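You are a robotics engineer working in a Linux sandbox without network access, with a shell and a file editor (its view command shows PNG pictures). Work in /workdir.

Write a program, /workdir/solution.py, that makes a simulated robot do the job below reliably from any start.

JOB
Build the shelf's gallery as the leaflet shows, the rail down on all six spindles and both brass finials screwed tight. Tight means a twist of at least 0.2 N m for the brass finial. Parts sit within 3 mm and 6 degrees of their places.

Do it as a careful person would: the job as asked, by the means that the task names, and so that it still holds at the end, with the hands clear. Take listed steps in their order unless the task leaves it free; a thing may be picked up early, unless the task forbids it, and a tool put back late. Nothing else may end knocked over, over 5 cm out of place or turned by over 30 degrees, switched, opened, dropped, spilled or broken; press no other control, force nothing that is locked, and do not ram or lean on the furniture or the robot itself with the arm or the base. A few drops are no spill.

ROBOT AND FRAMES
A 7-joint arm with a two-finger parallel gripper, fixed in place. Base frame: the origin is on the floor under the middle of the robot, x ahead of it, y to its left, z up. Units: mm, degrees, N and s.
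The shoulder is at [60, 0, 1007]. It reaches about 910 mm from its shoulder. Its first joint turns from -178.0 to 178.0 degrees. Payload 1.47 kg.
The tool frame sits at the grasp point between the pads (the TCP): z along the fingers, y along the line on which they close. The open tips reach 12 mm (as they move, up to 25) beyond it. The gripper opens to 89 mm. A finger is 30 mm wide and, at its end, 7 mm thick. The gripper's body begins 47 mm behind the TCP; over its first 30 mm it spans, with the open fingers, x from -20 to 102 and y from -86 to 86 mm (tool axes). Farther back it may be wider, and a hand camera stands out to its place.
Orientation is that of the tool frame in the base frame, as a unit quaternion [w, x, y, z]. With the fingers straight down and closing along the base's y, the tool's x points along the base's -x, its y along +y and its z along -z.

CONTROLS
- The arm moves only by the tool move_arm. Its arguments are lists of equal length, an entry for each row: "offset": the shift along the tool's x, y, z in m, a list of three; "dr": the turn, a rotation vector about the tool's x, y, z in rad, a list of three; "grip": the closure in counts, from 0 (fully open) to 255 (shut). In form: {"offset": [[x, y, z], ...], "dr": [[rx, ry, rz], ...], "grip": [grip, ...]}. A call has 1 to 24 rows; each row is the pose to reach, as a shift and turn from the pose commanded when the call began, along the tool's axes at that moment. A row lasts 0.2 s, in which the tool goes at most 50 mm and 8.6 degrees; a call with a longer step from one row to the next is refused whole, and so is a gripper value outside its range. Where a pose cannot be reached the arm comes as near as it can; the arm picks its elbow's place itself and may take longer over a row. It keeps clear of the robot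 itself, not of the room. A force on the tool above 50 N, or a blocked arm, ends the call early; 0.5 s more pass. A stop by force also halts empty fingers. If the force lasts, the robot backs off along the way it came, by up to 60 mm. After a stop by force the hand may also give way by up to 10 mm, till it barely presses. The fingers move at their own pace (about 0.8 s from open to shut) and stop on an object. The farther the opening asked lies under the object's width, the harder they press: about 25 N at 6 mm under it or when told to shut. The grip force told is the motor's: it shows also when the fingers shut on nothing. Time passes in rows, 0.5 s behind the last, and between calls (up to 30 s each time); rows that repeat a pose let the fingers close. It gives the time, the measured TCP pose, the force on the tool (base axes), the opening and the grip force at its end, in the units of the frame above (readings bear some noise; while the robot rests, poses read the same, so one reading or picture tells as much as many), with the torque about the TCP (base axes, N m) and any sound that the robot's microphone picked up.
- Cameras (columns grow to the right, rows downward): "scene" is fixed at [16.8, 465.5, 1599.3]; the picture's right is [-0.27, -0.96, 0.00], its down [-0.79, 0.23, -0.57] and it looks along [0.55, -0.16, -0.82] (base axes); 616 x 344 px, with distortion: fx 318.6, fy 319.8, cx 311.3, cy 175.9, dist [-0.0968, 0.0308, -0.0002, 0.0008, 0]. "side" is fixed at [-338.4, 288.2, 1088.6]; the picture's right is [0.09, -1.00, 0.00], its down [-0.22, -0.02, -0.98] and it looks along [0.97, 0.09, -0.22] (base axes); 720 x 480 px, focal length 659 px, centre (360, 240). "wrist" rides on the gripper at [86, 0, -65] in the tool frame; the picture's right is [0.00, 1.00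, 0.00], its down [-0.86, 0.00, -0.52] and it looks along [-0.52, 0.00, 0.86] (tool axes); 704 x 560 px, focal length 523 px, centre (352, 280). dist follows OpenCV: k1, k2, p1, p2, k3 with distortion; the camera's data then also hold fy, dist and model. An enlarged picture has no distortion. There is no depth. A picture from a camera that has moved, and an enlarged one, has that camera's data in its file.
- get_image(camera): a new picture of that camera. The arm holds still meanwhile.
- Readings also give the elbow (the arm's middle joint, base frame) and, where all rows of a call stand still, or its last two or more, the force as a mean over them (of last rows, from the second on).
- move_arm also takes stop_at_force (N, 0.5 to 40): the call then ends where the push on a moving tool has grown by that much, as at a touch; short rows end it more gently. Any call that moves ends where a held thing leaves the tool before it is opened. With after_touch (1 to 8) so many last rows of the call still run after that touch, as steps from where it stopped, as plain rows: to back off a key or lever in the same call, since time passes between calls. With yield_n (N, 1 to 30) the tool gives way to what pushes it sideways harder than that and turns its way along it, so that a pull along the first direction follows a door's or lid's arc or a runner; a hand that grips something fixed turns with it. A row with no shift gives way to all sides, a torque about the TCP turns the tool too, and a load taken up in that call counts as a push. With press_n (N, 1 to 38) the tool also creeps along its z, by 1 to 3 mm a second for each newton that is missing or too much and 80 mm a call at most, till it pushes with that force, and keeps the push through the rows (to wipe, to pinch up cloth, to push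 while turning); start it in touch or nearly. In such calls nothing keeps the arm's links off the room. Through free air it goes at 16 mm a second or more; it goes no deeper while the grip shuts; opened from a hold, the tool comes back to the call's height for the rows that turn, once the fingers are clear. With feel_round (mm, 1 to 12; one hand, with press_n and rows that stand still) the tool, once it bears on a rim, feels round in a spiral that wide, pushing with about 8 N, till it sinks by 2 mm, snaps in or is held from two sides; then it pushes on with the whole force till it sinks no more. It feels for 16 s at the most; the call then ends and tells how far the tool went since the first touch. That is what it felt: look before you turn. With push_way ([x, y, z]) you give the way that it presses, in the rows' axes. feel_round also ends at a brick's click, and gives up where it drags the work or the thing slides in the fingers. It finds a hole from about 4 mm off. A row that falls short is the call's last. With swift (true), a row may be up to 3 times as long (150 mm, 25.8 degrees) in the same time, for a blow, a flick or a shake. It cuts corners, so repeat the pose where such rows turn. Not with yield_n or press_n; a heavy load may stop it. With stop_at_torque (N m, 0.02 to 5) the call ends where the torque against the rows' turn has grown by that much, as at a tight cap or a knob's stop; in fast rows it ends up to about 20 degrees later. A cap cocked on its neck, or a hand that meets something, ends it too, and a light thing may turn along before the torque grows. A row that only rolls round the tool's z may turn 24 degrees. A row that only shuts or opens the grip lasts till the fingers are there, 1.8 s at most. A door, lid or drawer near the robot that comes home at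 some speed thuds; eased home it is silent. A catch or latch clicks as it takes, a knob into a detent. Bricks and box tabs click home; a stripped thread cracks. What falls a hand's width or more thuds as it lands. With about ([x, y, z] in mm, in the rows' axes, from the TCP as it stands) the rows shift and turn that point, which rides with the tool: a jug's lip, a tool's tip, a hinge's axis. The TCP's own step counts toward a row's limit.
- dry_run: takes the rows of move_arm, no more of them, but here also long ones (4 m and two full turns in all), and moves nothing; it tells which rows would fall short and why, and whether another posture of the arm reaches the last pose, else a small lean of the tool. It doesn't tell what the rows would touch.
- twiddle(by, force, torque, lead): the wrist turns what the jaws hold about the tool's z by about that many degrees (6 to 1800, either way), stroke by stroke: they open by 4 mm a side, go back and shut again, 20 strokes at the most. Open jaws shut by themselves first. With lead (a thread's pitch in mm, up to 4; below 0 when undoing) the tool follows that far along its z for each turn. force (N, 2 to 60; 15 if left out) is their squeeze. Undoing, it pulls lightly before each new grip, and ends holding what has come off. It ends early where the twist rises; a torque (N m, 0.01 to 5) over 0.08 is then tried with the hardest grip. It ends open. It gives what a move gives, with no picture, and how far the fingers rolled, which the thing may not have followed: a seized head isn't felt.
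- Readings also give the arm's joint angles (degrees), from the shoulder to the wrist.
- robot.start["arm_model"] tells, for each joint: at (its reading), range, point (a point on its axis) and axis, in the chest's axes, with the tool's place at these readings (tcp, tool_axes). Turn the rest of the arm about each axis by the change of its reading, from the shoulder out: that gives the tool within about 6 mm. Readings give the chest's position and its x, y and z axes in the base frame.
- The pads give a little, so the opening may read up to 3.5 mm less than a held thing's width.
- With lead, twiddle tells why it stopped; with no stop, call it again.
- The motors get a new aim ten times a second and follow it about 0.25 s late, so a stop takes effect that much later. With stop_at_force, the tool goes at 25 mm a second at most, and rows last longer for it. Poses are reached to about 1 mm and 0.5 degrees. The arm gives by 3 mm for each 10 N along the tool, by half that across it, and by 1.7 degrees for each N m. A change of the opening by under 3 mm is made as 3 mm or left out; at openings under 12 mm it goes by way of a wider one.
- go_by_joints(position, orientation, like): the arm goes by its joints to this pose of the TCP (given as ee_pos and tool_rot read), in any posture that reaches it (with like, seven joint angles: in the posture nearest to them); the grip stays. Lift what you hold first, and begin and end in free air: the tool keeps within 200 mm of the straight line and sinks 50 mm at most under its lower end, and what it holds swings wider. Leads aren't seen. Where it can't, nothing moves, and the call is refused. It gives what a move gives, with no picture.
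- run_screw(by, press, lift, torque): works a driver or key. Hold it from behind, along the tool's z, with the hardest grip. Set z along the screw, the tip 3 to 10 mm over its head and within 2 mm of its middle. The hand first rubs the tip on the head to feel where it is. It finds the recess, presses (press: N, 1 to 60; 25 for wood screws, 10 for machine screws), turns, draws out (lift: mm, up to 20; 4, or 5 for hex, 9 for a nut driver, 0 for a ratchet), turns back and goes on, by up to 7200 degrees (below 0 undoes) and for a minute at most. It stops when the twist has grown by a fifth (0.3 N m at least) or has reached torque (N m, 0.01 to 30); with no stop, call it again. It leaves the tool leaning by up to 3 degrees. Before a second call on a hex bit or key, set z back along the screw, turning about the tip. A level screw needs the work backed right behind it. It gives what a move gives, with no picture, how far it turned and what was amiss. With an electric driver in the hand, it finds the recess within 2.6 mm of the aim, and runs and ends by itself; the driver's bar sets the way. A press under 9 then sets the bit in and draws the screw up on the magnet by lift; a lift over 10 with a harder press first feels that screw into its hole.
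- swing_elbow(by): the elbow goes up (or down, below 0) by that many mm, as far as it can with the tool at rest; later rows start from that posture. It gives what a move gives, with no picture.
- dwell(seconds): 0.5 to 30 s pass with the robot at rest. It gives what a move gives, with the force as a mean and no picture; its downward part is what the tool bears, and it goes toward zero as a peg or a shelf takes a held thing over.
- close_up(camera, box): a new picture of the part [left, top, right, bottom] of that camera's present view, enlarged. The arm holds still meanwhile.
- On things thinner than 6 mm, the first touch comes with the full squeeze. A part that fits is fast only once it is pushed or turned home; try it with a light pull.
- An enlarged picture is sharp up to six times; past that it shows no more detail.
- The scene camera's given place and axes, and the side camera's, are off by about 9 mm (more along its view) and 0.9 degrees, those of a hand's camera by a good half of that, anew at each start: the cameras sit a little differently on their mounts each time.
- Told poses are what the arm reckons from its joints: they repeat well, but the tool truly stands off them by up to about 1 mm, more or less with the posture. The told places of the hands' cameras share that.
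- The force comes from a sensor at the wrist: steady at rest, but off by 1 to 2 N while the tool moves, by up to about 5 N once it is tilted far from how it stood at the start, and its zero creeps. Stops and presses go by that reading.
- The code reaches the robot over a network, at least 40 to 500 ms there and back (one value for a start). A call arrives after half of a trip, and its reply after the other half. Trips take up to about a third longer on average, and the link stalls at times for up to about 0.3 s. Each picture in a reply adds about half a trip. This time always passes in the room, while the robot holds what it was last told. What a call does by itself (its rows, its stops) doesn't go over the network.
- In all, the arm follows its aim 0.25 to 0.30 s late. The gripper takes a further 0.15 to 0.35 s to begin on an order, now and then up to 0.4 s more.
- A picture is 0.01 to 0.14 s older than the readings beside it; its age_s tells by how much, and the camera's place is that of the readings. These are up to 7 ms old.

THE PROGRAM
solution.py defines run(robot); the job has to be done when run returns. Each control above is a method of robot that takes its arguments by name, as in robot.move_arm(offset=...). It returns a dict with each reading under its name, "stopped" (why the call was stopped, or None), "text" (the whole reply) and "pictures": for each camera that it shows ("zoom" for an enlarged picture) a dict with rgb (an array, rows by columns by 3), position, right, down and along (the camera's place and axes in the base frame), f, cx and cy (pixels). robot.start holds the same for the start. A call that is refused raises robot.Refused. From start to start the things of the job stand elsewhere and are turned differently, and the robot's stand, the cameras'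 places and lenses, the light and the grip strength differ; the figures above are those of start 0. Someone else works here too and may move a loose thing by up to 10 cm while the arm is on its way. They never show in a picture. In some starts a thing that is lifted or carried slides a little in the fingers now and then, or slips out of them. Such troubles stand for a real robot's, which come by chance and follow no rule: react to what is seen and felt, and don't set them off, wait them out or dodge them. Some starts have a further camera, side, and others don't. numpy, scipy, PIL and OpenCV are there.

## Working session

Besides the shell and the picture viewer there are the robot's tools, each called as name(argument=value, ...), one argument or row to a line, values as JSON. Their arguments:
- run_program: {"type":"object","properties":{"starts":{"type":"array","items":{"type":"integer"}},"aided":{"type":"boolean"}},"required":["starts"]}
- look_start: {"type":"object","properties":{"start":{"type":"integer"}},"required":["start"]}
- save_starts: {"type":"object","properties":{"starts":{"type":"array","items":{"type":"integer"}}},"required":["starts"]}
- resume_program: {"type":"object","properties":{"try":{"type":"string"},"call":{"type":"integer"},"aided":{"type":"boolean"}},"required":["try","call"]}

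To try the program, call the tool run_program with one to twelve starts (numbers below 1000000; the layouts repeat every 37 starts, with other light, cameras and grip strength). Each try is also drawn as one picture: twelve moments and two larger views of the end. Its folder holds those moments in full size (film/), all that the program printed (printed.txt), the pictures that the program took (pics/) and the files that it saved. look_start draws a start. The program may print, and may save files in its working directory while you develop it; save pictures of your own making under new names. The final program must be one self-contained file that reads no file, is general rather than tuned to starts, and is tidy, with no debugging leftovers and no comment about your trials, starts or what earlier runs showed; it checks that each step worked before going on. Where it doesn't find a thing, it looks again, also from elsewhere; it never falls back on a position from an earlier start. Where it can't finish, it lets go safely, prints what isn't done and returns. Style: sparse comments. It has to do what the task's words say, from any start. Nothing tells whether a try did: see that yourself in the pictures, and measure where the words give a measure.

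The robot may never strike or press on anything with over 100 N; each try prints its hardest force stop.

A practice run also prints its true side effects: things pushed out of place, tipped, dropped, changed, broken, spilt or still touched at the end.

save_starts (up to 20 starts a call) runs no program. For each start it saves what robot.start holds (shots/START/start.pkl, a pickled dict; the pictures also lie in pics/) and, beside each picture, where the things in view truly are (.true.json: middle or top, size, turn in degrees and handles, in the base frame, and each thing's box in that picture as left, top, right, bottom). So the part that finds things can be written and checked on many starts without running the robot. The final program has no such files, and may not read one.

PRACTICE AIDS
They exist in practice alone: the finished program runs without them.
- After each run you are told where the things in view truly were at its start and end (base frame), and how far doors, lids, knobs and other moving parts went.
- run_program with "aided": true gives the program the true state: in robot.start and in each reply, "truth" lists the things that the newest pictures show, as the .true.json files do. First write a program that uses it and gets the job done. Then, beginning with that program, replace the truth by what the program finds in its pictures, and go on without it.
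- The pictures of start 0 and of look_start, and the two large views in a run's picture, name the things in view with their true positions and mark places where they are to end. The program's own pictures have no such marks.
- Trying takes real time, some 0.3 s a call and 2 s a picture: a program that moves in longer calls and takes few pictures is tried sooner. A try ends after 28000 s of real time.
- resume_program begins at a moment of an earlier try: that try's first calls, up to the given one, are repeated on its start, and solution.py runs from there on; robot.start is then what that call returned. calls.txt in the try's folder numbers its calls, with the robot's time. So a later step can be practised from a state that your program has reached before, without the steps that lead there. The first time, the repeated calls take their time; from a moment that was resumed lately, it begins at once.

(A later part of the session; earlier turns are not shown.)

```bash
cd /workdir && ls runs | tail -5 && wc -l src/*.py && cat src/i_job.py
```

```text
033_start130
033_start138
033_start145
033_start148
033_start151
   162 src/a_base.py
   282 src/b_vision.py
    59 src/c_kinds.py
   100 src/d_space.py
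   238 src/e_arm.py
   333 src/f_find.py
   296 src/g_scene.py
   217 src/h_plan.py
   407 src/i_job.py
  2094 total


class Hand:
    """Takes, carries and sets down things; a kind of None stands for the rail."""

    def __init__(self, planner):
        self.planner, self.scene, self.arm, self.space = planner, planner.scene, planner.arm, planner.space
        self.kind = self.hold = None
        self.width = Arm.FULL

    def carrying(self, kind, hold):
        self.kind, self.hold = kind, hold
        self.arm.load = None if hold is None else apply(hold, kind.points if kind else box_edges(RAIL, 15))

    def hover(self, grasp):
        self.arm.open_to(grasp.opening)
        self.arm.travel(shifted(grasp.tool, HOVER * way_up(grasp.tool)))
        return self.arm.look()

    def reach_down(self, tool):
        arm, up = self.arm, way_up(tool)
        arm.go(shifted(tool, ((arm.aim[:3, 3] - tool[:3, 3]) @ up) * up))
        if arm.touch(tool):
            if (arm.aim[:3, 3] - tool[:3, 3]) @ up > 2.5:
                raise Trouble('the fingers met something')
            arm.go(shifted(arm.aim, up))

    def close_on(self, tool, grasp, kind):
        """Comes down to a thing, shuts the fingers, checks that it is between them and lifts it."""
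        arm = self.arm
        self.width = grasp.width
        self.planner.failed.append(tool)
        self.reach_down(tool)
        arm.open_to(0)
        if not min(grasp.width, 24) - 6 < arm.opening < grasp.width + 2:
            arm.open_to(max(grasp.opening, arm.opening + 7))
            raise Trouble('the fingers did not close on it')
        self.planner.failed.pop()
        self.carrying(kind, inv(arm.pose) @ tool @ grasp.hold)
        start = arm.aim
        arm.follow([shifted(start, d * UP) for d in (3, 6, 9, 13, 20, 30, 42, HOVER)])
        self.check_hold()

    def take(self, part, grasp):
        view = self.hover(grasp)
        shift = np.zeros(3)
        if view.sees(apply(part.pose, part.kind.points)).mean() > 0.5:
            seen, share = fit_part([view], part, (2.5, 1.2, 0.6), (1, 1, 1, 2, 2), self.space)
            shift = seen.centre - part.centre
            if share < 0.4 or norm(shift) > 3.5:
                raise Trouble('the %s has moved' % part.kind.name)
        self.close_on(shifted(grasp.tool, shift), grasp, part.kind)
        self.scene.parts.remove(part)
        self.scene.furnish()

    def take_rail(self, grasp):
        scene = self.scene
        seen, share = fit(lambda x: nudged(scene.rail, x), (0.01, 1, 0.3, 0.3, 0.1, 0.3), [self.hover(grasp)],
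                          lambda view, T: visible(view, T, rail_contour(view, T), self.space, ['rail']), (2.5, 1.2, 0.6))
        if share < 0.4 or gap(seen, scene.rail)[0] > 3.5:
            raise Trouble('the rail has moved')
        self.close_on(seen @ inv(grasp.hold), grasp, None)
        scene.rail = None
        scene.furnish()

    def holds(self):
        return self.hold is not None and self.arm.opening > min(self.width, 24) - 8

    def check_hold(self):
        if not self.holds():
            raise Trouble('it slipped out of the fingers')

    def let_go(self, rise=HOVER):
        arm = self.arm
        arm.open_to(max(self.width, arm.opening - 7) + 7)
        self.carrying(None, None)
        arm.go(shifted(arm.aim, rise * way_up(arm.aim)), 15)

    def measure_hold(self, view):
        """Finds how the thing sits in the fingers; returns whether it has slid."""
        self.check_hold()
        hold, share = fit_held(view, self.kind, self.hold) if self.kind else fit_held_rail(view, self.hold)
        if share < 0.4:
            raise Trouble('it does not show in the fingers')
        slide, twist = gap(self.hold, hold)
        self.carrying(self.kind, hold)
        return slide > 4 or twist > 6

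    def carry(self, targets, rise):
        """Brings what is held over the best of the targets, and returns that one."""
        _, target = self.planner.setting(self.hold, targets, self.width, (), rise, self.kind is not None)
        if target is None:
            raise Trouble('no way to set it down')
        hover = shifted(target @ inv(self.hold), rise * UP)
        if self.kind is None and self.space.load_clearance(apply(hover, self.arm.load)) < 14:
            hover = shifted(hover, max(0, self.scene.shelf[2, 3] + ROD.head + 15 - target[2, 3] - rise) * UP)
        self.arm.travel(hover)
        self.check_hold()
        return target

    def line_up(self, place, rise):
        """Holds the thing over its place on the shelf, and returns the tool's pose that puts it there."""
        arm, scene = self.arm, self.scene
        for _ in range(4):
            targets = [(0, place)] if self.kind else self.planner.either_end([(0, place)], arm.aim @ self.hold)
            target = self.carry(targets, rise)
            view, before = arm.look(), scene.shelf
            astray = self.measure_hold(view)
            if not scene.track_shelf([view]):
                hover = arm.aim
                if not scene.track_shelf(scene.close_views(place[None, :3, 3], 260, list(self.space.solids))):
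                    raise Trouble('the shelf is not where it was')
                arm.travel(hover)
            place, target = (scene.shelf @ inv(before) @ T for T in (place, target))
            if not astray:
                return target @ inv(self.hold)
        raise Trouble('it keeps sliding in the fingers')

    def height_over(self, tool):
        return self.arm.pose[2, 3] - tool[2, 3]

    def move_to_height(self, tool, height, force, gently=9):
        """Goes straight up or down to that height over a pose; returns whether it met something."""
        met = self.arm.touch(shifted(self.arm.aim, (tool[2, 3] + height - self.arm.aim[2, 3]) * UP), force, gently)
        self.check_hold()
        return met

    def land(self, targets, measure=True):
        """Lowers what is held onto the best of the targets, till it touches."""
        arm = self.arm
        target = self.carry(targets, 30)
        if measure and self.measure_hold(arm.look()):
            target = self.carry(targets, 30)
        tool = target @ inv(self.hold)
        arm.go(shifted(tool, 28 * UP))
        self.move_to_height(tool, -8, 2.5, 13)
        return self.height_over(tool)

    def set_down(self, targets, measure=True):
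        self.land(targets, measure)
        part = Part(self.kind, self.arm.pose @ self.hold)
        self.let_go()
        self.scene.parts.append(part)
        self.scene.furnish()
        return part

    def lay_rail(self, targets):
        """Sets the rail down; if it leans, the upper finger tips it over."""
        arm = self.arm
        self.land(targets)
        if angle(arm.aim[:3, 2], -UP) > 20:
            arm.open_to(self.width + 3.2)
            self.carrying(None, None)
            arm.touch(shifted(arm.aim, -14 * unit(flat(arm.aim[:3, 2]))), 6, 14)
        self.let_go()

    def put_away(self):
        """Sets down whatever is held, just as it is held, and takes the hand clear."""
        arm = self.arm
        if self.holds():
            rise = self.space.table + 110 - arm.lowest(arm.aim)
            if rise < 1 or not arm.touch(shifted(arm.aim, rise * UP), 4, 3):
                T = arm.aim @ self.hold
                foot = (arm.load @ arm.aim[2, :3]).min() + arm.aim[2, 3] - T[2, 3]
                try:
                    spots = [(cost, pose(T[:3, :3], P - foot * UP)) for cost, P in self.planner.spots(T[:3, 3])]
                    self.land(spots if self.kind else self.planner.beds(T), False)
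                except Trouble:
                    if self.holds():
                        arm.touch(shifted(arm.aim, (self.space.table - 5 - arm.lowest(arm.aim)) * UP), 2.5)
        if arm.counts == arm.counts_for(0):
            arm.open_to(max(self.width, arm.opening) + 7)
        self.carrying(None, None)
        if arm.lowest(arm.aim) < self.space.table + 130:
            arm.touch(shifted(arm.aim, HOVER * way_up(arm.aim)), 8, 2)


class Job:
    """The steps of the leaflet, each checked, and tried again after a fresh look if it fails."""
    TIGHT, PATIENCE = 0.3, 20

    def __init__(self, robot):
        self.space = Space(740)
        self.arm = Arm(robot, self.space)
        self.scene = Scene(self.arm)
        self.planner = Planner(self.scene)
        self.hand = Hand(self.planner)
        self.rail_ready = False
        self.tight, self.tried = set(), []

    def choose(self, kinds):
        """The loose part to do next; last come those that gave trouble, and those at the table's edge, which may be marks on the floor."""
        parts = [part for part in self.scene.parts if part.kind in kinds]
        if not parts:
            raise Trouble('a %s is missing' % kinds[0].name)
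        part = min(parts, key=lambda p: (sum(norm(p.centre - P) < 20 for P in self.tried), p.kind is POST,
                                         norm(p.centre - self.arm.pose[:3, 3]) - 20 * min(within(self.scene.top, p.centre), 50)))
        self.tried.append(part.centre)
        return part

    def nearest(self, slots, part):
        return min(slots, key=lambda k: norm(self.scene.slot(k)[:3, 3] - part.centre))

    def restage(self, part, step):
        """Sets a part down where it is easier to take: on its foot if that can be done, or else lying."""
        kind, spots = part.kind, self.planner.spots(part.centre, [part])
        cost, grasp, targets = math.inf, None, []
        if not kind.pegged:
            targets = [(cost + abs(tilt) / 2, resting(kind, tilt, P)) for cost, P in spots for tilt in (0, 10, -10)]
            cost, grasp = self.planner.grasp(part, targets, SLIGHT_PITCHES)
        if cost > 125 + 40 * step:
            lying = [(cost, resting(kind, tilt, P)) for cost, P in spots[:2] for tilt in (76, -76, 104, -104)]
            _, other = self.planner.grasp(part, lying, PITCHES, skews=(0, 30, -30, 50, -50, 90))
            if other:
                grasp, targets = other, lying
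        if grasp is None:
            raise Trouble('no way to take the %s' % kind.name)
        self.hand.take(part, grasp)
        return self.hand.set_down(targets, grasp.width == 2 * kind.radius)

    def fetch(self, part, place, rise, pitches, pads=PADS):
        """Takes a part in a grasp that can bring it to its place."""
        for step in range(5):
            part = self.scene.inspect(part)
            _, grasp = self.planner.grasp(part, [(0, place)], pitches, rise, pads=pads)
            if grasp:
                return self.hand.take(part, grasp)
            part = self.restage(part, step)
        raise Trouble('the %s cannot be taken the right way' % part.kind.name)

    def seat_next(self):
        """Puts a spindle in its hole or a post on its rod."""
        arm, scene, hand = self.arm, self.scene, self.hand
        free = [k for k in range(len(ROW)) if k not in scene.seated]
        part = self.choose([ROW[k] for k in free])
        k = self.nearest([k for k in free if ROW[k] is part.kind], part)
        entry = ROD.head if part.kind is POST else PEGS[-1][0] - part.kind.head
        self.fetch(part, scene.place_of(k), entry + 25, SLIGHT_PITCHES)
        for attempt in range(4):
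            tool = hand.line_up(scene.place_of(k), entry + 22)
            arm.go(shifted(tool, (entry + 20) * UP))
            if hand.move_to_height(tool, entry - 5, 3):
                arm.press(**({'feel_round': 4} if attempt else {}))
            if hand.height_over(tool) < entry - 4:
                hand.move_to_height(tool, -6, 5)
            if hand.height_over(tool) < 2:
                break
            hand.move_to_height(tool, entry + 22, 15, 2)
        else:
            raise Trouble('the %s does not go in' % part.kind.name)
        hand.let_go(75)
        scene.seated.add(k)
        scene.furnish()
        points = apply(scene.place_of(k), part.kind.points[::15])
        if not scene.is_seated([arm.look()], k) and not scene.is_seated(scene.close_views(points, 220, [('seated', k)]), k):
            raise Trouble('the %s does not stand in its place' % part.kind.name)

    def handle_rail(self):
        """Gets the rail to lie ready and, once the row stands, puts it on."""
        scene, planner = self.scene, self.planner
        if len(scene.seated) == len(ROW):
            scene.check_gallery()
            if len(scene.seated) < len(ROW) or scene.railed:
                return scene.survey()
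        scene.inspect_rail()
        _, grasp = planner.rail_grasp(planner.either_end([(0, scene.rail_place())], scene.rail), 8)
        self.rail_ready = grasp is not None
        if grasp is None:
            beds = planner.beds(scene.rail)
            _, grasp = planner.rail_grasp(beds, 4)
            if grasp is None:
                self.rail_ready = True
                raise Trouble('no way to take the rail')
            self.hand.take_rail(grasp)
            self.hand.lay_rail(beds)
            scene.survey()
        elif len(scene.seated) == len(ROW):
            self.hand.take_rail(grasp)
            self.mount_rail()

    def mount_rail(self):
        """Lowers the rail over the rods, which it hides; each miss tells which end is off and narrows the search."""
        arm, scene, hand = self.arm, self.scene, self.hand
        entry = ROD.head - RAIL_LEVEL
        place, search = hand.line_up(scene.rail_place(), entry + 15) @ hand.hold, RodSearch()
        for _ in range(14):
            tool = slid(place, search.guess()) @ inv(hand.hold)
            arm.go(shifted(tool, (entry + 12) * UP))
            torque = arm.torque
            blocked = hand.move_to_height(tool, entry - 5, 4)
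            tipping = (arm.torque - torque) @ place[:3, 1]
            search.learn(inv(place) @ arm.pose @ hand.hold, [blocked or tipping > 0.12, blocked or tipping < -0.12])
            if not blocked and abs(tipping) <= 0.12:
                hand.move_to_height(tool, -3, 8, 14)
            if hand.height_over(tool) < 2:
                break
            hand.move_to_height(tool, entry + 15, 15, 2)
            if hand.measure_hold(arm.look()):
                place = hand.line_up(scene.rail_place(), entry + 15) @ hand.hold
        else:
            raise Trouble('the rail does not go down')
        hand.let_go()
        scene.railed = True
        scene.furnish()
        scene.check_gallery()
        if not scene.railed:
            raise Trouble('the rail is not down')

    def cap_next(self):
        """Sets a finial on a rod so that its thread catches, and screws it down."""
        arm, scene, hand = self.arm, self.scene, self.hand
        part = self.choose([FINIAL])
        k = self.nearest({0, 7} - scene.capped, part)
        entry = ROD.head - RAIL_LEVEL - np.ptp(RAIL[:, 2])
        self.fetch(part, scene.finial_place(k), HOVER, [0], PADS[:2])
        for attempt in range(5):
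            tool = hand.line_up(scene.finial_place(k), entry + 22)
            arm.go(shifted(tool, (entry + 20) * UP))
            hand.move_to_height(tool, 2, 3, 12)
            arm.press(**({'feel_round': 3} if attempt % 2 else {}))
            if hand.move_to_height(tool, entry + 22, 2.5, 30) and hand.height_over(tool) < entry:
                break
        else:
            raise Trouble('the finial does not catch its thread')
        hand.carrying(None, None)
        scene.capped.add(k)
        scene.furnish()
        self.screw(k)

    def resume_screwing(self, k):
        scene, hand, width = self.scene, self.hand, 2 * FINIAL.radius
        views = scene.check_gallery()
        if k in scene.capped:
            hold, place = holding(FINIAL, 0), shifted(scene.finial_place(k), scene.finial_height(views, k) * UP)
            _, target = self.planner.setting(hold, [(0, place)], width + 7, [('finial', k)])
            if target is None:
                raise Trouble('no way to reach the finial')
            hand.hover(Grasp(target @ inv(hold), width + 14, hold, width))
            hand.width = width
            hand.reach_down(target @ inv(hold))
            self.screw(k)

    def screw(self, k):
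        arm, scene = self.arm, self.scene
        for _ in range(4):
            arm.twiddle(1080, force=15, torque=self.TIGHT, lead=1)
            if arm.stopped:
                break
        slipped = re.search(r'at about ([\d.]+) N m', arm.stopped)
        twist = float(slipped[1]) if slipped else self.TIGHT * ('torque asked' in arm.stopped)
        self.hand.let_go()
        views = scene.close_views(apply(scene.finial_place(k), FINIAL.points[::15]), 200, [('finial', k), ('rod', k)])
        scene.track_shelf(views)
        height = scene.finial_height(views, k)
        if twist < 0.23 or height is None or height > 1.5:
            raise Trouble('the finial is not tight')
        self.tight.add(k)

    def undone(self):
        scene = self.scene
        return ([ROW[k].name + ' %d is not in its place' % (k + 1) for k in range(len(ROW)) if k not in scene.seated]
                + ['the rail is not down'] * (not scene.railed)
                + ['finial %d is not tight' % (i + 1) for i, k in enumerate((0, 7)) if k not in self.tight & scene.capped])

    def step(self):
        scene = self.scene
        if not scene.railed and (not self.rail_ready or len(scene.seated) == len(ROW)):
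            self.handle_rail()
        elif not scene.railed:
            self.seat_next()
        elif scene.capped - self.tight:
            self.resume_screwing(min(scene.capped - self.tight))
        else:
            self.cap_next()

    def run(self):
        scene, troubles, stale = self.scene, 0, False
        for _ in range(80):
            try:
                if stale:
                    self.hand.put_away()
                if scene.top is None:
                    scene.begin()
                elif stale:
                    scene.survey()
                if (stale or not scene.seated) and scene.lacks():
                    scene.survey(wide=True)
                stale = False
                self.tight &= scene.capped
                if not self.undone():
                    break
                self.step()
            except (Trouble, self.arm.robot.Refused) as trouble:
                print('looking again:', trouble)
                troubles, stale = troubles + 1, True
                if troubles > self.PATIENCE:
                    break
        try:
            self.hand.put_away()
            self.arm.jump(self.arm.raised(self.arm.q, self.space.table + 250))
        except (Trouble, self.arm.robot.Refused) as trouble:
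            print('could not draw back:', trouble)
        print('not done: ' + '; '.join(self.undone()) if self.undone() else 'the gallery is built')


def run(robot):
    Job(robot).run()
```

```bash
cd /workdir && cat src/a_base.py src/c_kinds.py src/e_arm.py
```

```text
import math
import re
from contextlib import suppress
from functools import lru_cache

import cv2
import numpy as np
from scipy.ndimage import gaussian_filter
from scipy.optimize import least_squares
from scipy.spatial.distance import cdist
from scipy.spatial.transform import Rotation

UP = np.array([0.0, 0.0, 1.0])


def unit(v):
    v = np.asarray(v, float)
    return v / (np.linalg.norm(v, axis=-1, keepdims=True) + 1e-12)


def norm(v):
    return float(np.linalg.norm(v))


def flat(v):
    return np.array([v[0], v[1], 0.0])


def heading(deg):
    return np.array([math.cos(math.radians(deg)), math.sin(math.radians(deg)), 0.0])


def bearing(v):
    return math.degrees(math.atan2(v[1], v[0]))


def angle(a, b):
    return math.degrees(math.acos(float(np.clip(unit(a) @ unit(b), -1, 1))))


def turn(axis, deg):
    return Rotation.from_rotvec(unit(axis) * math.radians(deg)).as_matrix()


def rotvec(R):
    return Rotation.from_matrix(R).as_rotvec()


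def from_rotvec(v):
    return Rotation.from_rotvec(v).as_matrix()


def align(a, b):
    """The smallest turn that takes direction a to b."""
    c = np.cross(unit(a), unit(b))
    return turn(c if norm(c) > 1e-9 else across(a), angle(a, b))


def across(a):
    return unit(np.cross(a, [1, 0, 0] if abs(unit(a)[0]) < 0.9 else [0, 1, 0]))


def pose(R, p):
    T = np.eye(4)
    T[:3, :3], T[:3, 3] = R, p
    return T


def inv(T):
    return pose(T[:3, :3].T, -T[:3, :3].T @ T[:3, 3])


def apply(T, p):
    return np.asarray(p, float) @ T[:3, :3].T + T[:3, 3]


def shifted(T, v):
    return pose(T[:3, :3], T[:3, 3] + v)


def turned(T, R, about):
    return pose(R @ T[:3, :3], about + R @ (T[:3, 3] - about))


def frame(z, y):
    z = unit(z)
    y = unit(y - (y @ z) * z)
    return np.column_stack([np.cross(y, z), y, z])


def blend(A, B, t):
    return pose(A[:3, :3] @ from_rotvec(t * rotvec(A[:3, :3].T @ B[:3, :3])), A[:3, 3] + t * (B[:3, 3] - A[:3, 3]))


def gap(A, B):
    return norm(A[:3, 3] - B[:3, 3]), math.degrees(norm(rotvec(A[:3, :3].T @ B[:3, :3])))


class Kinematics:
    """Closed-form kinematics of the arm; the last joint's angle spans its redundancy."""
    LINKS = [(0, 0, 0), (0, -90, 0), (0, 90, 293), (52.5, 90, 0), (77.5, 90, 342.5), (0, 90, 0), (76, -90, 247)]

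    def __init__(self, start):
        model = start['arm_model']
        self.shoulder = np.array(start['chest position']) + model['point'][0]
        self.low, self.high = np.array(model['range'], float).T

    def frames(self, q):
        q = np.radians(np.atleast_2d(q) * [1, 1, 1, -1, 1, 1, 1] + [0, 0, 0, 180, 0, 0, 0])
        T = np.tile(pose(np.eye(3), self.shoulder), (len(q), 1, 1))
        out = []
        for i, (a, alpha, d) in enumerate(self.LINKS):
            c, s = np.cos(q[:, i]), np.sin(q[:, i])
            ca, sa = math.cos(math.radians(alpha)), math.sin(math.radians(alpha))
            M = np.zeros((len(q), 4, 4))
            M[:, 0, 0], M[:, 0, 1], M[:, 0, 3] = c, -s, a
            M[:, 1, 0], M[:, 1, 1], M[:, 1, 2], M[:, 1, 3] = s * ca, c * ca, -sa, -sa * d
            M[:, 2, 0], M[:, 2, 1], M[:, 2, 2], M[:, 2, 3] = s * sa, c * sa, ca, ca * d
            M[:, 3, 3] = 1
            T = T @ M
            out.append(T)
        return np.stack(out, 1)

    def postures(self, T, q7=None):
        q7 = np.radians(np.arange(-170, 171, 5.0) if q7 is None else q7)
        R, z7 = T[:3, :3], T[:3, 2]
        x6 = np.outer(np.cos(q7), R[:, 0]) - np.outer(np.sin(q7), R[:, 1])
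        z6 = np.cross(x6, z7)
        W = T[:3, 3] - 247 * z7 - 76 * x6 - self.shoulder
        L = np.linalg.norm(W, axis=1)
        l1, l2 = math.hypot(293, 52.5), math.hypot(342.5, 77.5)
        b1, b2 = math.atan2(52.5, 293), math.atan2(77.5, 342.5)
        ok = (L < l1 + l2 - 0.5) & (L > 200)
        q7, x6, z6, W, L = q7[ok], x6[ok], z6[ok], W[ok], L[ok]
        w = W / L[:, None]
        at_wrist = np.arccos((L * L + l2 * l2 - l1 * l1) / (2 * L * l2))
        at_shoulder = np.arccos((L * L + l1 * l1 - l2 * l2) / (2 * L * l1))
        q4 = math.pi - at_wrist - at_shoulder - b1 - b2
        e1 = unit(z6 - np.sum(z6 * w, 1)[:, None] * w)
        e2 = np.cross(w, e1)
        g = at_wrist + b2
        c = np.sum(z6 * w, 1) / np.tan(g) / (np.sum(z6 * e1, 1) + 1e-12)
        out = []
        for sign in (1, -1):
            n = c[:, None] * e1 + sign * np.sqrt(np.clip(1 - c * c, 0, 1))[:, None] * e2
            z5 = np.cos(g)[:, None] * w - np.sin(g)[:, None] * n
            h = (at_shoulder + b1)[:, None]
            z3, x3 = np.cos(h) * w + np.sin(h) * n, np.sin(h) * w - np.cos(h) * n
            z4 = np.cross(x3, z3)
            x4 = np.cos(q4)[:, None] * x3 + np.sin(q4)[:, None] * z3
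            x5 = np.cross(z5, z6)
            q5 = np.arctan2(np.sum(np.cross(x4, x5) * z5, 1), np.sum(x4 * x5, 1))
            q6 = np.arctan2(np.sum(np.cross(x5, x6) * z6, 1), np.sum(x5 * x6, 1))
            for flip in (1, -1):
                q2 = flip * np.arccos(np.clip(z3[:, 2], -1, 1))
                q1 = np.arctan2(flip * z3[:, 1], flip * z3[:, 0])
                z2 = np.column_stack([-np.sin(q1), np.cos(q1), 0 * q1])
                x2 = np.cross(z2, z3)
                q3 = np.arctan2(np.sum(np.cross(x2, x3) * z3, 1), np.sum(x2 * x3, 1))
                out.append(np.degrees(np.column_stack([q1, q2, q3, math.pi - q4, q5, q6, q7]))[np.abs(c) <= 1])
        q = np.vstack(out)
        return q[np.all((q > self.low + 3) & (q < self.high - 3), 1)]


class Kind:
    """A turned part: its colour, its painted profile as (z, radius), and the tilts in which it lies at rest."""

    def __init__(self, name, tint, profile, tilts, pegs=()):
        self.name, self.tint, self.profile, self.tilts = name, tint, profile, tilts
        self.pieces, self.rough = lathe(profile), lathe(profile, 16)
        self.foot, self.head = profile[0][0], profile[-1][0]
        self.radius = max(r for _, r in profile)
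        self.pegged = bool(pegs)
        self.reversible = profile[0][1] == profile[-1][1]
        whole = [(-z, r) for z, r in pegs[::-1]] + list(profile) + list(pegs)
        self.whole = np.array(whole).T
        heights = np.union1d(self.whole[0], np.arange(whole[0][0], whole[-1][0], 4.0))
        self.points = np.vstack([ring(np.interp(z, *self.whole), z, 14) for z in heights])
        slopes = np.degrees(np.arctan2(*np.diff(profile, axis=0).T[::-1]))
        bends = np.abs(np.diff(np.concatenate([[90], slopes, [-90]])))
        self.rings = np.vstack([ring(r, z, int(4 * r)) for (z, r), bend in zip(profile, bends) if bend > 38])

    def resting_height(self, tilt):
        return -min(z * math.cos(math.radians(tilt)) - r * math.sin(math.radians(tilt)) for z, r in self.profile)

    def contour(self, view, T):
        return [(*outline(view, T, self.pieces, max(1.0, 2.5 / view.scale(T[:3, 3]))), self.tint)]

    def creases(self, view, T):
        """The sharp rings, which show in any light."""
        rays = unit(apply(inv(T), view.eye) - self.rings)
        probes = self.rings[:, None] + rays[:, None] * np.geomspace(0.6, 40, 16)[:, None]
        buried = np.linalg.norm(probes[..., :2], axis=2) < np.interp(probes[..., 2], *self.whole, 0, 0) - 0.05
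        points = self.rings[~buried.any(1) & view.inside(view.project(apply(T, self.rings)), 4)]
        along = view.project(apply(T, points + 0.01 * np.cross(UP, points))) - view.project(apply(T, points))
        return [(points, unit(along)[:, ::-1] * [1, -1], None)]


SPINDLE = mirrored([(5.1, 7.95), (14.6, 4.65), (18.05, 6.55), (21.7, 4.3), (23.5, 7.5), (28.5, 7.5)])
PEGS = [(28.6, 3), (34, 3), (36.5, 1.5)]
WHITE = Kind('white spindle', 'white', SPINDLE, (90,), PEGS)
GREEN = Kind('green spindle', 'green', SPINDLE, (90,), PEGS)
POST = Kind('post', 'green', mirrored([(5.4, 11.5), (9.55, 8.6), (13.5, 10.55), (17.5, 8.55), (20.55, 12), (28.5, 12)]), (90,))
FINIAL = Kind('finial', 'brass', [(-18.65, 9), (-16.7, 9), (-13.7, 5.9), (-8.4, 7.8), (-4.85, 12.4), (4.7, 12.3), (12.35, 1.9)], (76, 92, 143))

# The shelf's frame lies on its top, in the middle of the row, with y toward its free side.
ROW = [POST, WHITE, GREEN, WHITE, WHITE, GREEN, WHITE, POST]
SLOTS = box((np.arange(8) - 3.5) * 52, [0], [0])
SHELF_HEIGHT, BOARD_HEIGHT, HOLE_RADIUS, RAIL_LEVEL = 22, 9, 3.3, 57
SHELF = box((-210, 210), (-25, 95), (-SHELF_HEIGHT, 0))
ROD = Kind('rod', 'brass', [(0, 3), (78.9, 3), (80, 1.9)], ())
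RAIL = box((-200, 200), (-11, 11), (-6.5, 6.5))
SPINDLE_BOARD = box((-75, 75), (-100, 100), (-BOARD_HEIGHT, 0))
HOLDERS = np.array([[-35, -55, 10], [35, -55, 10], [-35, 5, 10]])
HOLDER = box((-15, 15), (-15, 15), (-10, 0))
RAIL_BOARD = box((-150, 150), (-35, 35), (-BOARD_HEIGHT, 0))
BARS = [box((x - 3, x + 3), (-25, 25), (0, 8)) for x in (-105, 105)]
# The leaflet's frame lies on the table, in the middle of its front edge; the sheet leans back.
LEAFLET = box((-210, 210), (0, 193), (0, 3))
SHEET = box((-213, 213), (-6, 3), (0, 300))
SHEET_LEAN = pose(turn([1, 0, 0], -28), [0, 0, 0])


class Trouble(Exception):
    """A step didn't work; the caller looks again and retries."""


def downward(p, camera_bearing, tilt=0):
    """A tool pose with the fingers down and the camera toward a bearing; tilt raises the camera's side."""
    x = heading(camera_bearing)
    return pose(np.column_stack([x, np.cross(x, UP), -UP]) @ turn([0, 1, 0], tilt), p)


class Arm:
    FULL = 88.8

    def __init__(self, robot, space):
        self.robot, self.space = robot, space
        self.model = Kinematics(robot.start)
        self.lens = Lens()
        self.load = None
        self.read(robot.start)
        self.aim = self.pose.copy()
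        self.counts = self.counts_for(self.opening)

    def read(self, reply):
        w, x, y, z = reply['tool_rot']
        self.pose = pose(Rotation.from_quat([x, y, z, w]).as_matrix(), reply['ee_pos'])
        self.q = np.array(reply['joint angles'], float)
        self.opening = float(reply['width'])
        self.force, self.torque = np.array(reply['wrist_force']), np.array(reply['ft_torque'])
        self.stopped = reply.get('stopped') or ''
        self.text = reply['text']

    def counts_for(self, opening):
        return int(np.clip(round((self.FULL - opening) / 0.3483), 0, 255))

    def look(self):
        return View(self.robot.get_image(camera='wrist')['pictures']['wrist'], self.lens, self.opening, self.load)

    def rows(self, poses, counts=None, **options):
        """Runs through the poses; returns whether the call ran to its end."""
        counts = counts or [self.counts] * len(poses)
        steps = [inv(self.aim) @ T for T in poses]
        self.read(self.robot.move_arm(offset=[(D[:3, 3] / 1000).tolist() for D in steps],
                                      dr=[rotvec(D[:3, :3]).tolist() for D in steps], grip=counts, **options))
        self.counts = counts[-1]
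        miss, twist = gap(self.pose, poses[-1])
        short = max(gap(self.aim, poses[-1])) > 0.01 and (miss > 2.5 + 0.35 * norm(self.force) or twist > 2 + 2 * norm(self.torque))
        if 'press_n' in options or 'yield_n' in options:
            self.settle()
        elif self.stopped or short:
            path = [self.aim] + list(poses)
            path = [blend(A, B, t) for A, B in zip(path, path[1:]) for t in np.linspace(0, 1, 21)]
            self.settle()
            nearest = min(path, key=lambda T: np.dot(gap(T, self.aim), (1, 1)))
            if np.dot(gap(nearest, self.aim), (1, 1)) < 2.5:
                self.aim = nearest
            self.stopped = self.stopped or 'fell short' * (miss > 6 or twist > 4)
        else:
            self.aim = poses[-1].copy()
        return not self.stopped

    def settle(self):
        """Takes the commanded pose from the readings, allowing for how far the arm gives."""
        z = self.pose[:3, 2]
        push = self.force if norm(self.force) > 3 else np.zeros(3)
        self.aim = shifted(self.pose, -0.15 * (push + (push @ z) * z))

    def line(self, T, step=25, **options):
        distance, twist = gap(self.aim, T)
        n = max(1, math.ceil(distance / step), math.ceil(twist / 7))
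        return self.follow([blend(self.aim, T, (i + 1) / n) for i in range(n)], **options)

    def follow(self, poses, **options):
        return all(self.rows(poses[i:i + 24], **options) for i in range(0, len(poses), 24))

    def touch(self, T, force=4.0, gently=10):
        """Goes toward T, slowly over the last millimetres; returns whether it met something on the way."""
        distance, twist = gap(self.aim, T)
        gently = min(gently, distance)
        left = np.concatenate([np.linspace(distance, gently, math.ceil((distance - gently) / 5) + 1)[1:],
                               np.linspace(gently, 0, max(math.ceil(gently / 1.5), math.ceil(twist / 7)) + 1)[1:]])
        if self.follow([blend(T, self.aim, d / max(distance, 1e-6)) for d in left], stop_at_force=force):
            return False
        if 'force' not in self.stopped:
            raise Trouble('the arm was stopped: ' + self.stopped)
        return True

    def go(self, T, step=25):
        if not self.line(T, step):
            raise Trouble('the arm was stopped: ' + self.stopped)

    def press(self, **options):
        """Pushes down lightly and gives way sideways, so that a chamfer can guide what is held."""
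        self.rows([self.aim] * 10, press_n=6, push_way=(-self.aim[2, :3]).tolist(), **(options or {'yield_n': 1}))

    def twiddle(self, by, **options):
        self.read(self.robot.twiddle(by=by, **options))
        self.settle()
        self.counts = self.counts_for(self.opening)

    def open_to(self, opening):
        if self.counts != self.counts_for(opening):
            self.rows([self.aim] * 2, [self.counts_for(opening)] * 2)

    def strain(self, q):
        """How awkward postures are."""
        q = np.atleast_2d(q)
        over = np.maximum(np.abs(q - [0, 20, 0, 95, 0, 55, 0]) - [95, 60, 40, 55, 70, 65, 125], 0)
        return 0.3 * np.abs(q[:, 2]) + 0.1 * np.abs(q[:, 4]) + over @ [4, 1, 1, 3, 1, 1.5, 1.5]

    def posture(self, T, near=None, fine=False):
        """The best posture for a pose and its cost, or None."""
        Q = self.model.postures(T, np.arange(-172, 173, 1.0 if fine else 4.0))
        Q = Q[(Q[:, 3] > 30) & (np.abs(Q[:, 2]) < 110) & (Q[:, 5] > -50)]
        if not len(Q):
            return None, math.inf
        cost = self.strain(Q)
        rank = cost if near is None else 0.3 * cost + np.abs(Q - near).sum(1)
        return Q[np.argmin(rank)], cost[np.argmin(rank)]

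    def reachable(self, poses):
        """The cost of passing through the poses in one posture."""
        q, worst = self.posture(poses[0])
        for T in poses[1:]:
            if q is None:
                break
            last, (q, cost) = q, self.posture(T, q)
            worst = math.inf if q is None or np.abs(q - last).max() > 50 else max(worst, cost)
        return worst

    def lowest(self, T, opening=None):
        """The height of the hand's lowest point: with the given opening, or as it is and with its load."""
        points = hand_corners(opening or self.opening)
        if opening is None and self.load is not None:
            points = np.vstack([points, self.load])
        return (points @ T[2, :3]).min() + T[2, 3]

    def raised(self, q, height):
        T = self.model.frames(q)[0, -1]
        rise = height - self.lowest(T)
        if rise < 5:
            return q
        for back in (0, 30, 70, 130):
            up, _ = self.posture(shifted(T, rise * UP - back * unit(flat(T[:3, 3] - self.model.shoulder))), q, True)
            if up is not None:
                return up
        return q

    def room(self, a, b, margin):
        """Whether the straight way in joint angles from a to b stays clear."""
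        ends = self.model.frames(np.array([a, b]))[:, -1]
        distance, twist = gap(*ends)
        n = int(distance / 15 + twist / (3 if self.load is not None else 7) + np.abs(a - b).max() / 10) + 2
        clear = [self.space.hand_clearance(T, self.opening, load=self.load) for T in ends]
        for t, F in zip(np.linspace(0, 1, n), self.model.frames(np.linspace(a, b, n))):
            need = min(margin, clear[0] - 2 + 0.2 * t * distance, clear[1] - 2 + 0.2 * (1 - t) * distance)
            if self.space.hand_clearance(F[-1], self.opening, load=self.load) < need or self.space.arm_clearance(F) < 0:
                return False
        return True

    def route(self, goal):
        ends = self.model.frames(np.array([self.q, goal]))[:, -1]
        distance, twist = gap(*ends)
        if distance < 70 and np.abs(goal - self.q).max() < 50 and self.room(self.q, goal, 12):
            return [goal]
        heights = (115, 150, 200, 290) if self.load is None else (55, 70, 85, 100, 120, 150, 200, 290)
        stages = {}
        # The lowest way that is clear; a degree of lift at the shoulder raises its middle by about 15 mm.
        for height, lift in sorted(box(heights, (0, 3, 7, 15, 30), [0])[:, :2].tolist(), key=lambda o: o[0] + 16 * o[1]):
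            if height not in stages:
                a, b = (self.raised(q, self.space.table + height) for q in (self.q, goal))
                stages[height] = [a, b] if self.room(self.q, a, 12) and self.room(b, goal, 12) else []
            way = stages[height]
            if way and lift:
                way = [way[0], np.mean(way, 0) - [0, lift, 0, 0, 0, lift, 0], way[1]]
            if way and all(self.room(a, b, 12) for a, b in zip(way, way[1:])):
                return way + [goal]
        raise Trouble('no clear way for the arm')

    def jump(self, q, T=None, split=True):
        """Goes straight in joint angles to a posture; by rows along that way if the robot declines."""
        T = self.model.frames(q)[0, -1] if T is None else T
        x, y, z, w = Rotation.from_matrix(T[:3, :3]).as_quat()
        try:
            self.read(self.robot.go_by_joints(position=T[:3, 3].tolist(), orientation=[w, x, y, z], like=q.tolist()))
        except self.robot.Refused:
            if split:
                self.jump((self.q + q) / 2, None, False)
                return self.jump(q, T, False)
            way = self.model.frames(np.linspace(self.q, q, int(np.abs(q - self.q).max() / 20) + 2))[1:-1, -1]
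            for P in list(way) + [T]:
                self.go(P)
            return
        self.aim = T.copy()
        if self.stopped or gap(self.pose, T)[0] > 4:
            self.settle()
            raise Trouble('the arm was stopped: ' + self.stopped)

    def travel(self, T):
        """Goes to a pose through free air, over the things on the table."""
        goal, _ = self.posture(T, fine=True)
        if goal is None:
            raise Trouble('out of reach')
        for q in self.route(goal)[:-1]:
            if np.abs(q - self.q).max() > 1 and np.abs(q - goal).max() > 1e-6:
                self.jump(q)
        self.jump(goal, T)

    def aimed(self, P, distance, camera_bearing, tilt):
        """The tool pose from which the camera has P in the middle of its picture."""
        T = downward(np.zeros(3), camera_bearing, tilt)
        return shifted(T, P - apply(T @ CAMERA @ self.lens.mount, [0, -0.06 * distance, distance]))

    def viewpoint(self, points, distance, skip=(), apart=(), side=None):
        """A pose to see the points from: at an angle to the eyes in apart, or as near to a given side as may be."""
        P = points.mean(0)
        options = []
        for swing in range(-180, 180, 20):
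            for tilt in (-20, -5, 10, 25, 40, 55, 65):
                for far in (distance, distance * 1.35):
                    T = self.aimed(P, far, bearing(self.aim[:3, 0]) + swing, tilt)
                    eye = apply(T, CAMERA[:3, 3])
                    cost = abs(angle(eye - P, UP) - 30) if side is None else 2 * angle(eye - P, side)
                    cost += 0.1 * abs(swing) + (far - distance) / 4 + sum(3 * max(0, 38 - angle(eye - P, e - P)) for e in apart)
                    options.append((cost, T, eye))
        best, least = None, math.inf
        for cost, T, eye in sorted(options, key=lambda o: o[0]):
            if cost >= least:
                break
            cost += 0.5 * self.posture(T)[1]
            if cost < least and self.space.hand_clearance(T, self.opening, load=self.load) > 20:
                cost += 150 * self.space.hidden(eye, points, skip).mean()
                if cost < least:
                    best, least = T, cost
        if best is None:
            raise Trouble('no place to look from')
        return best
```

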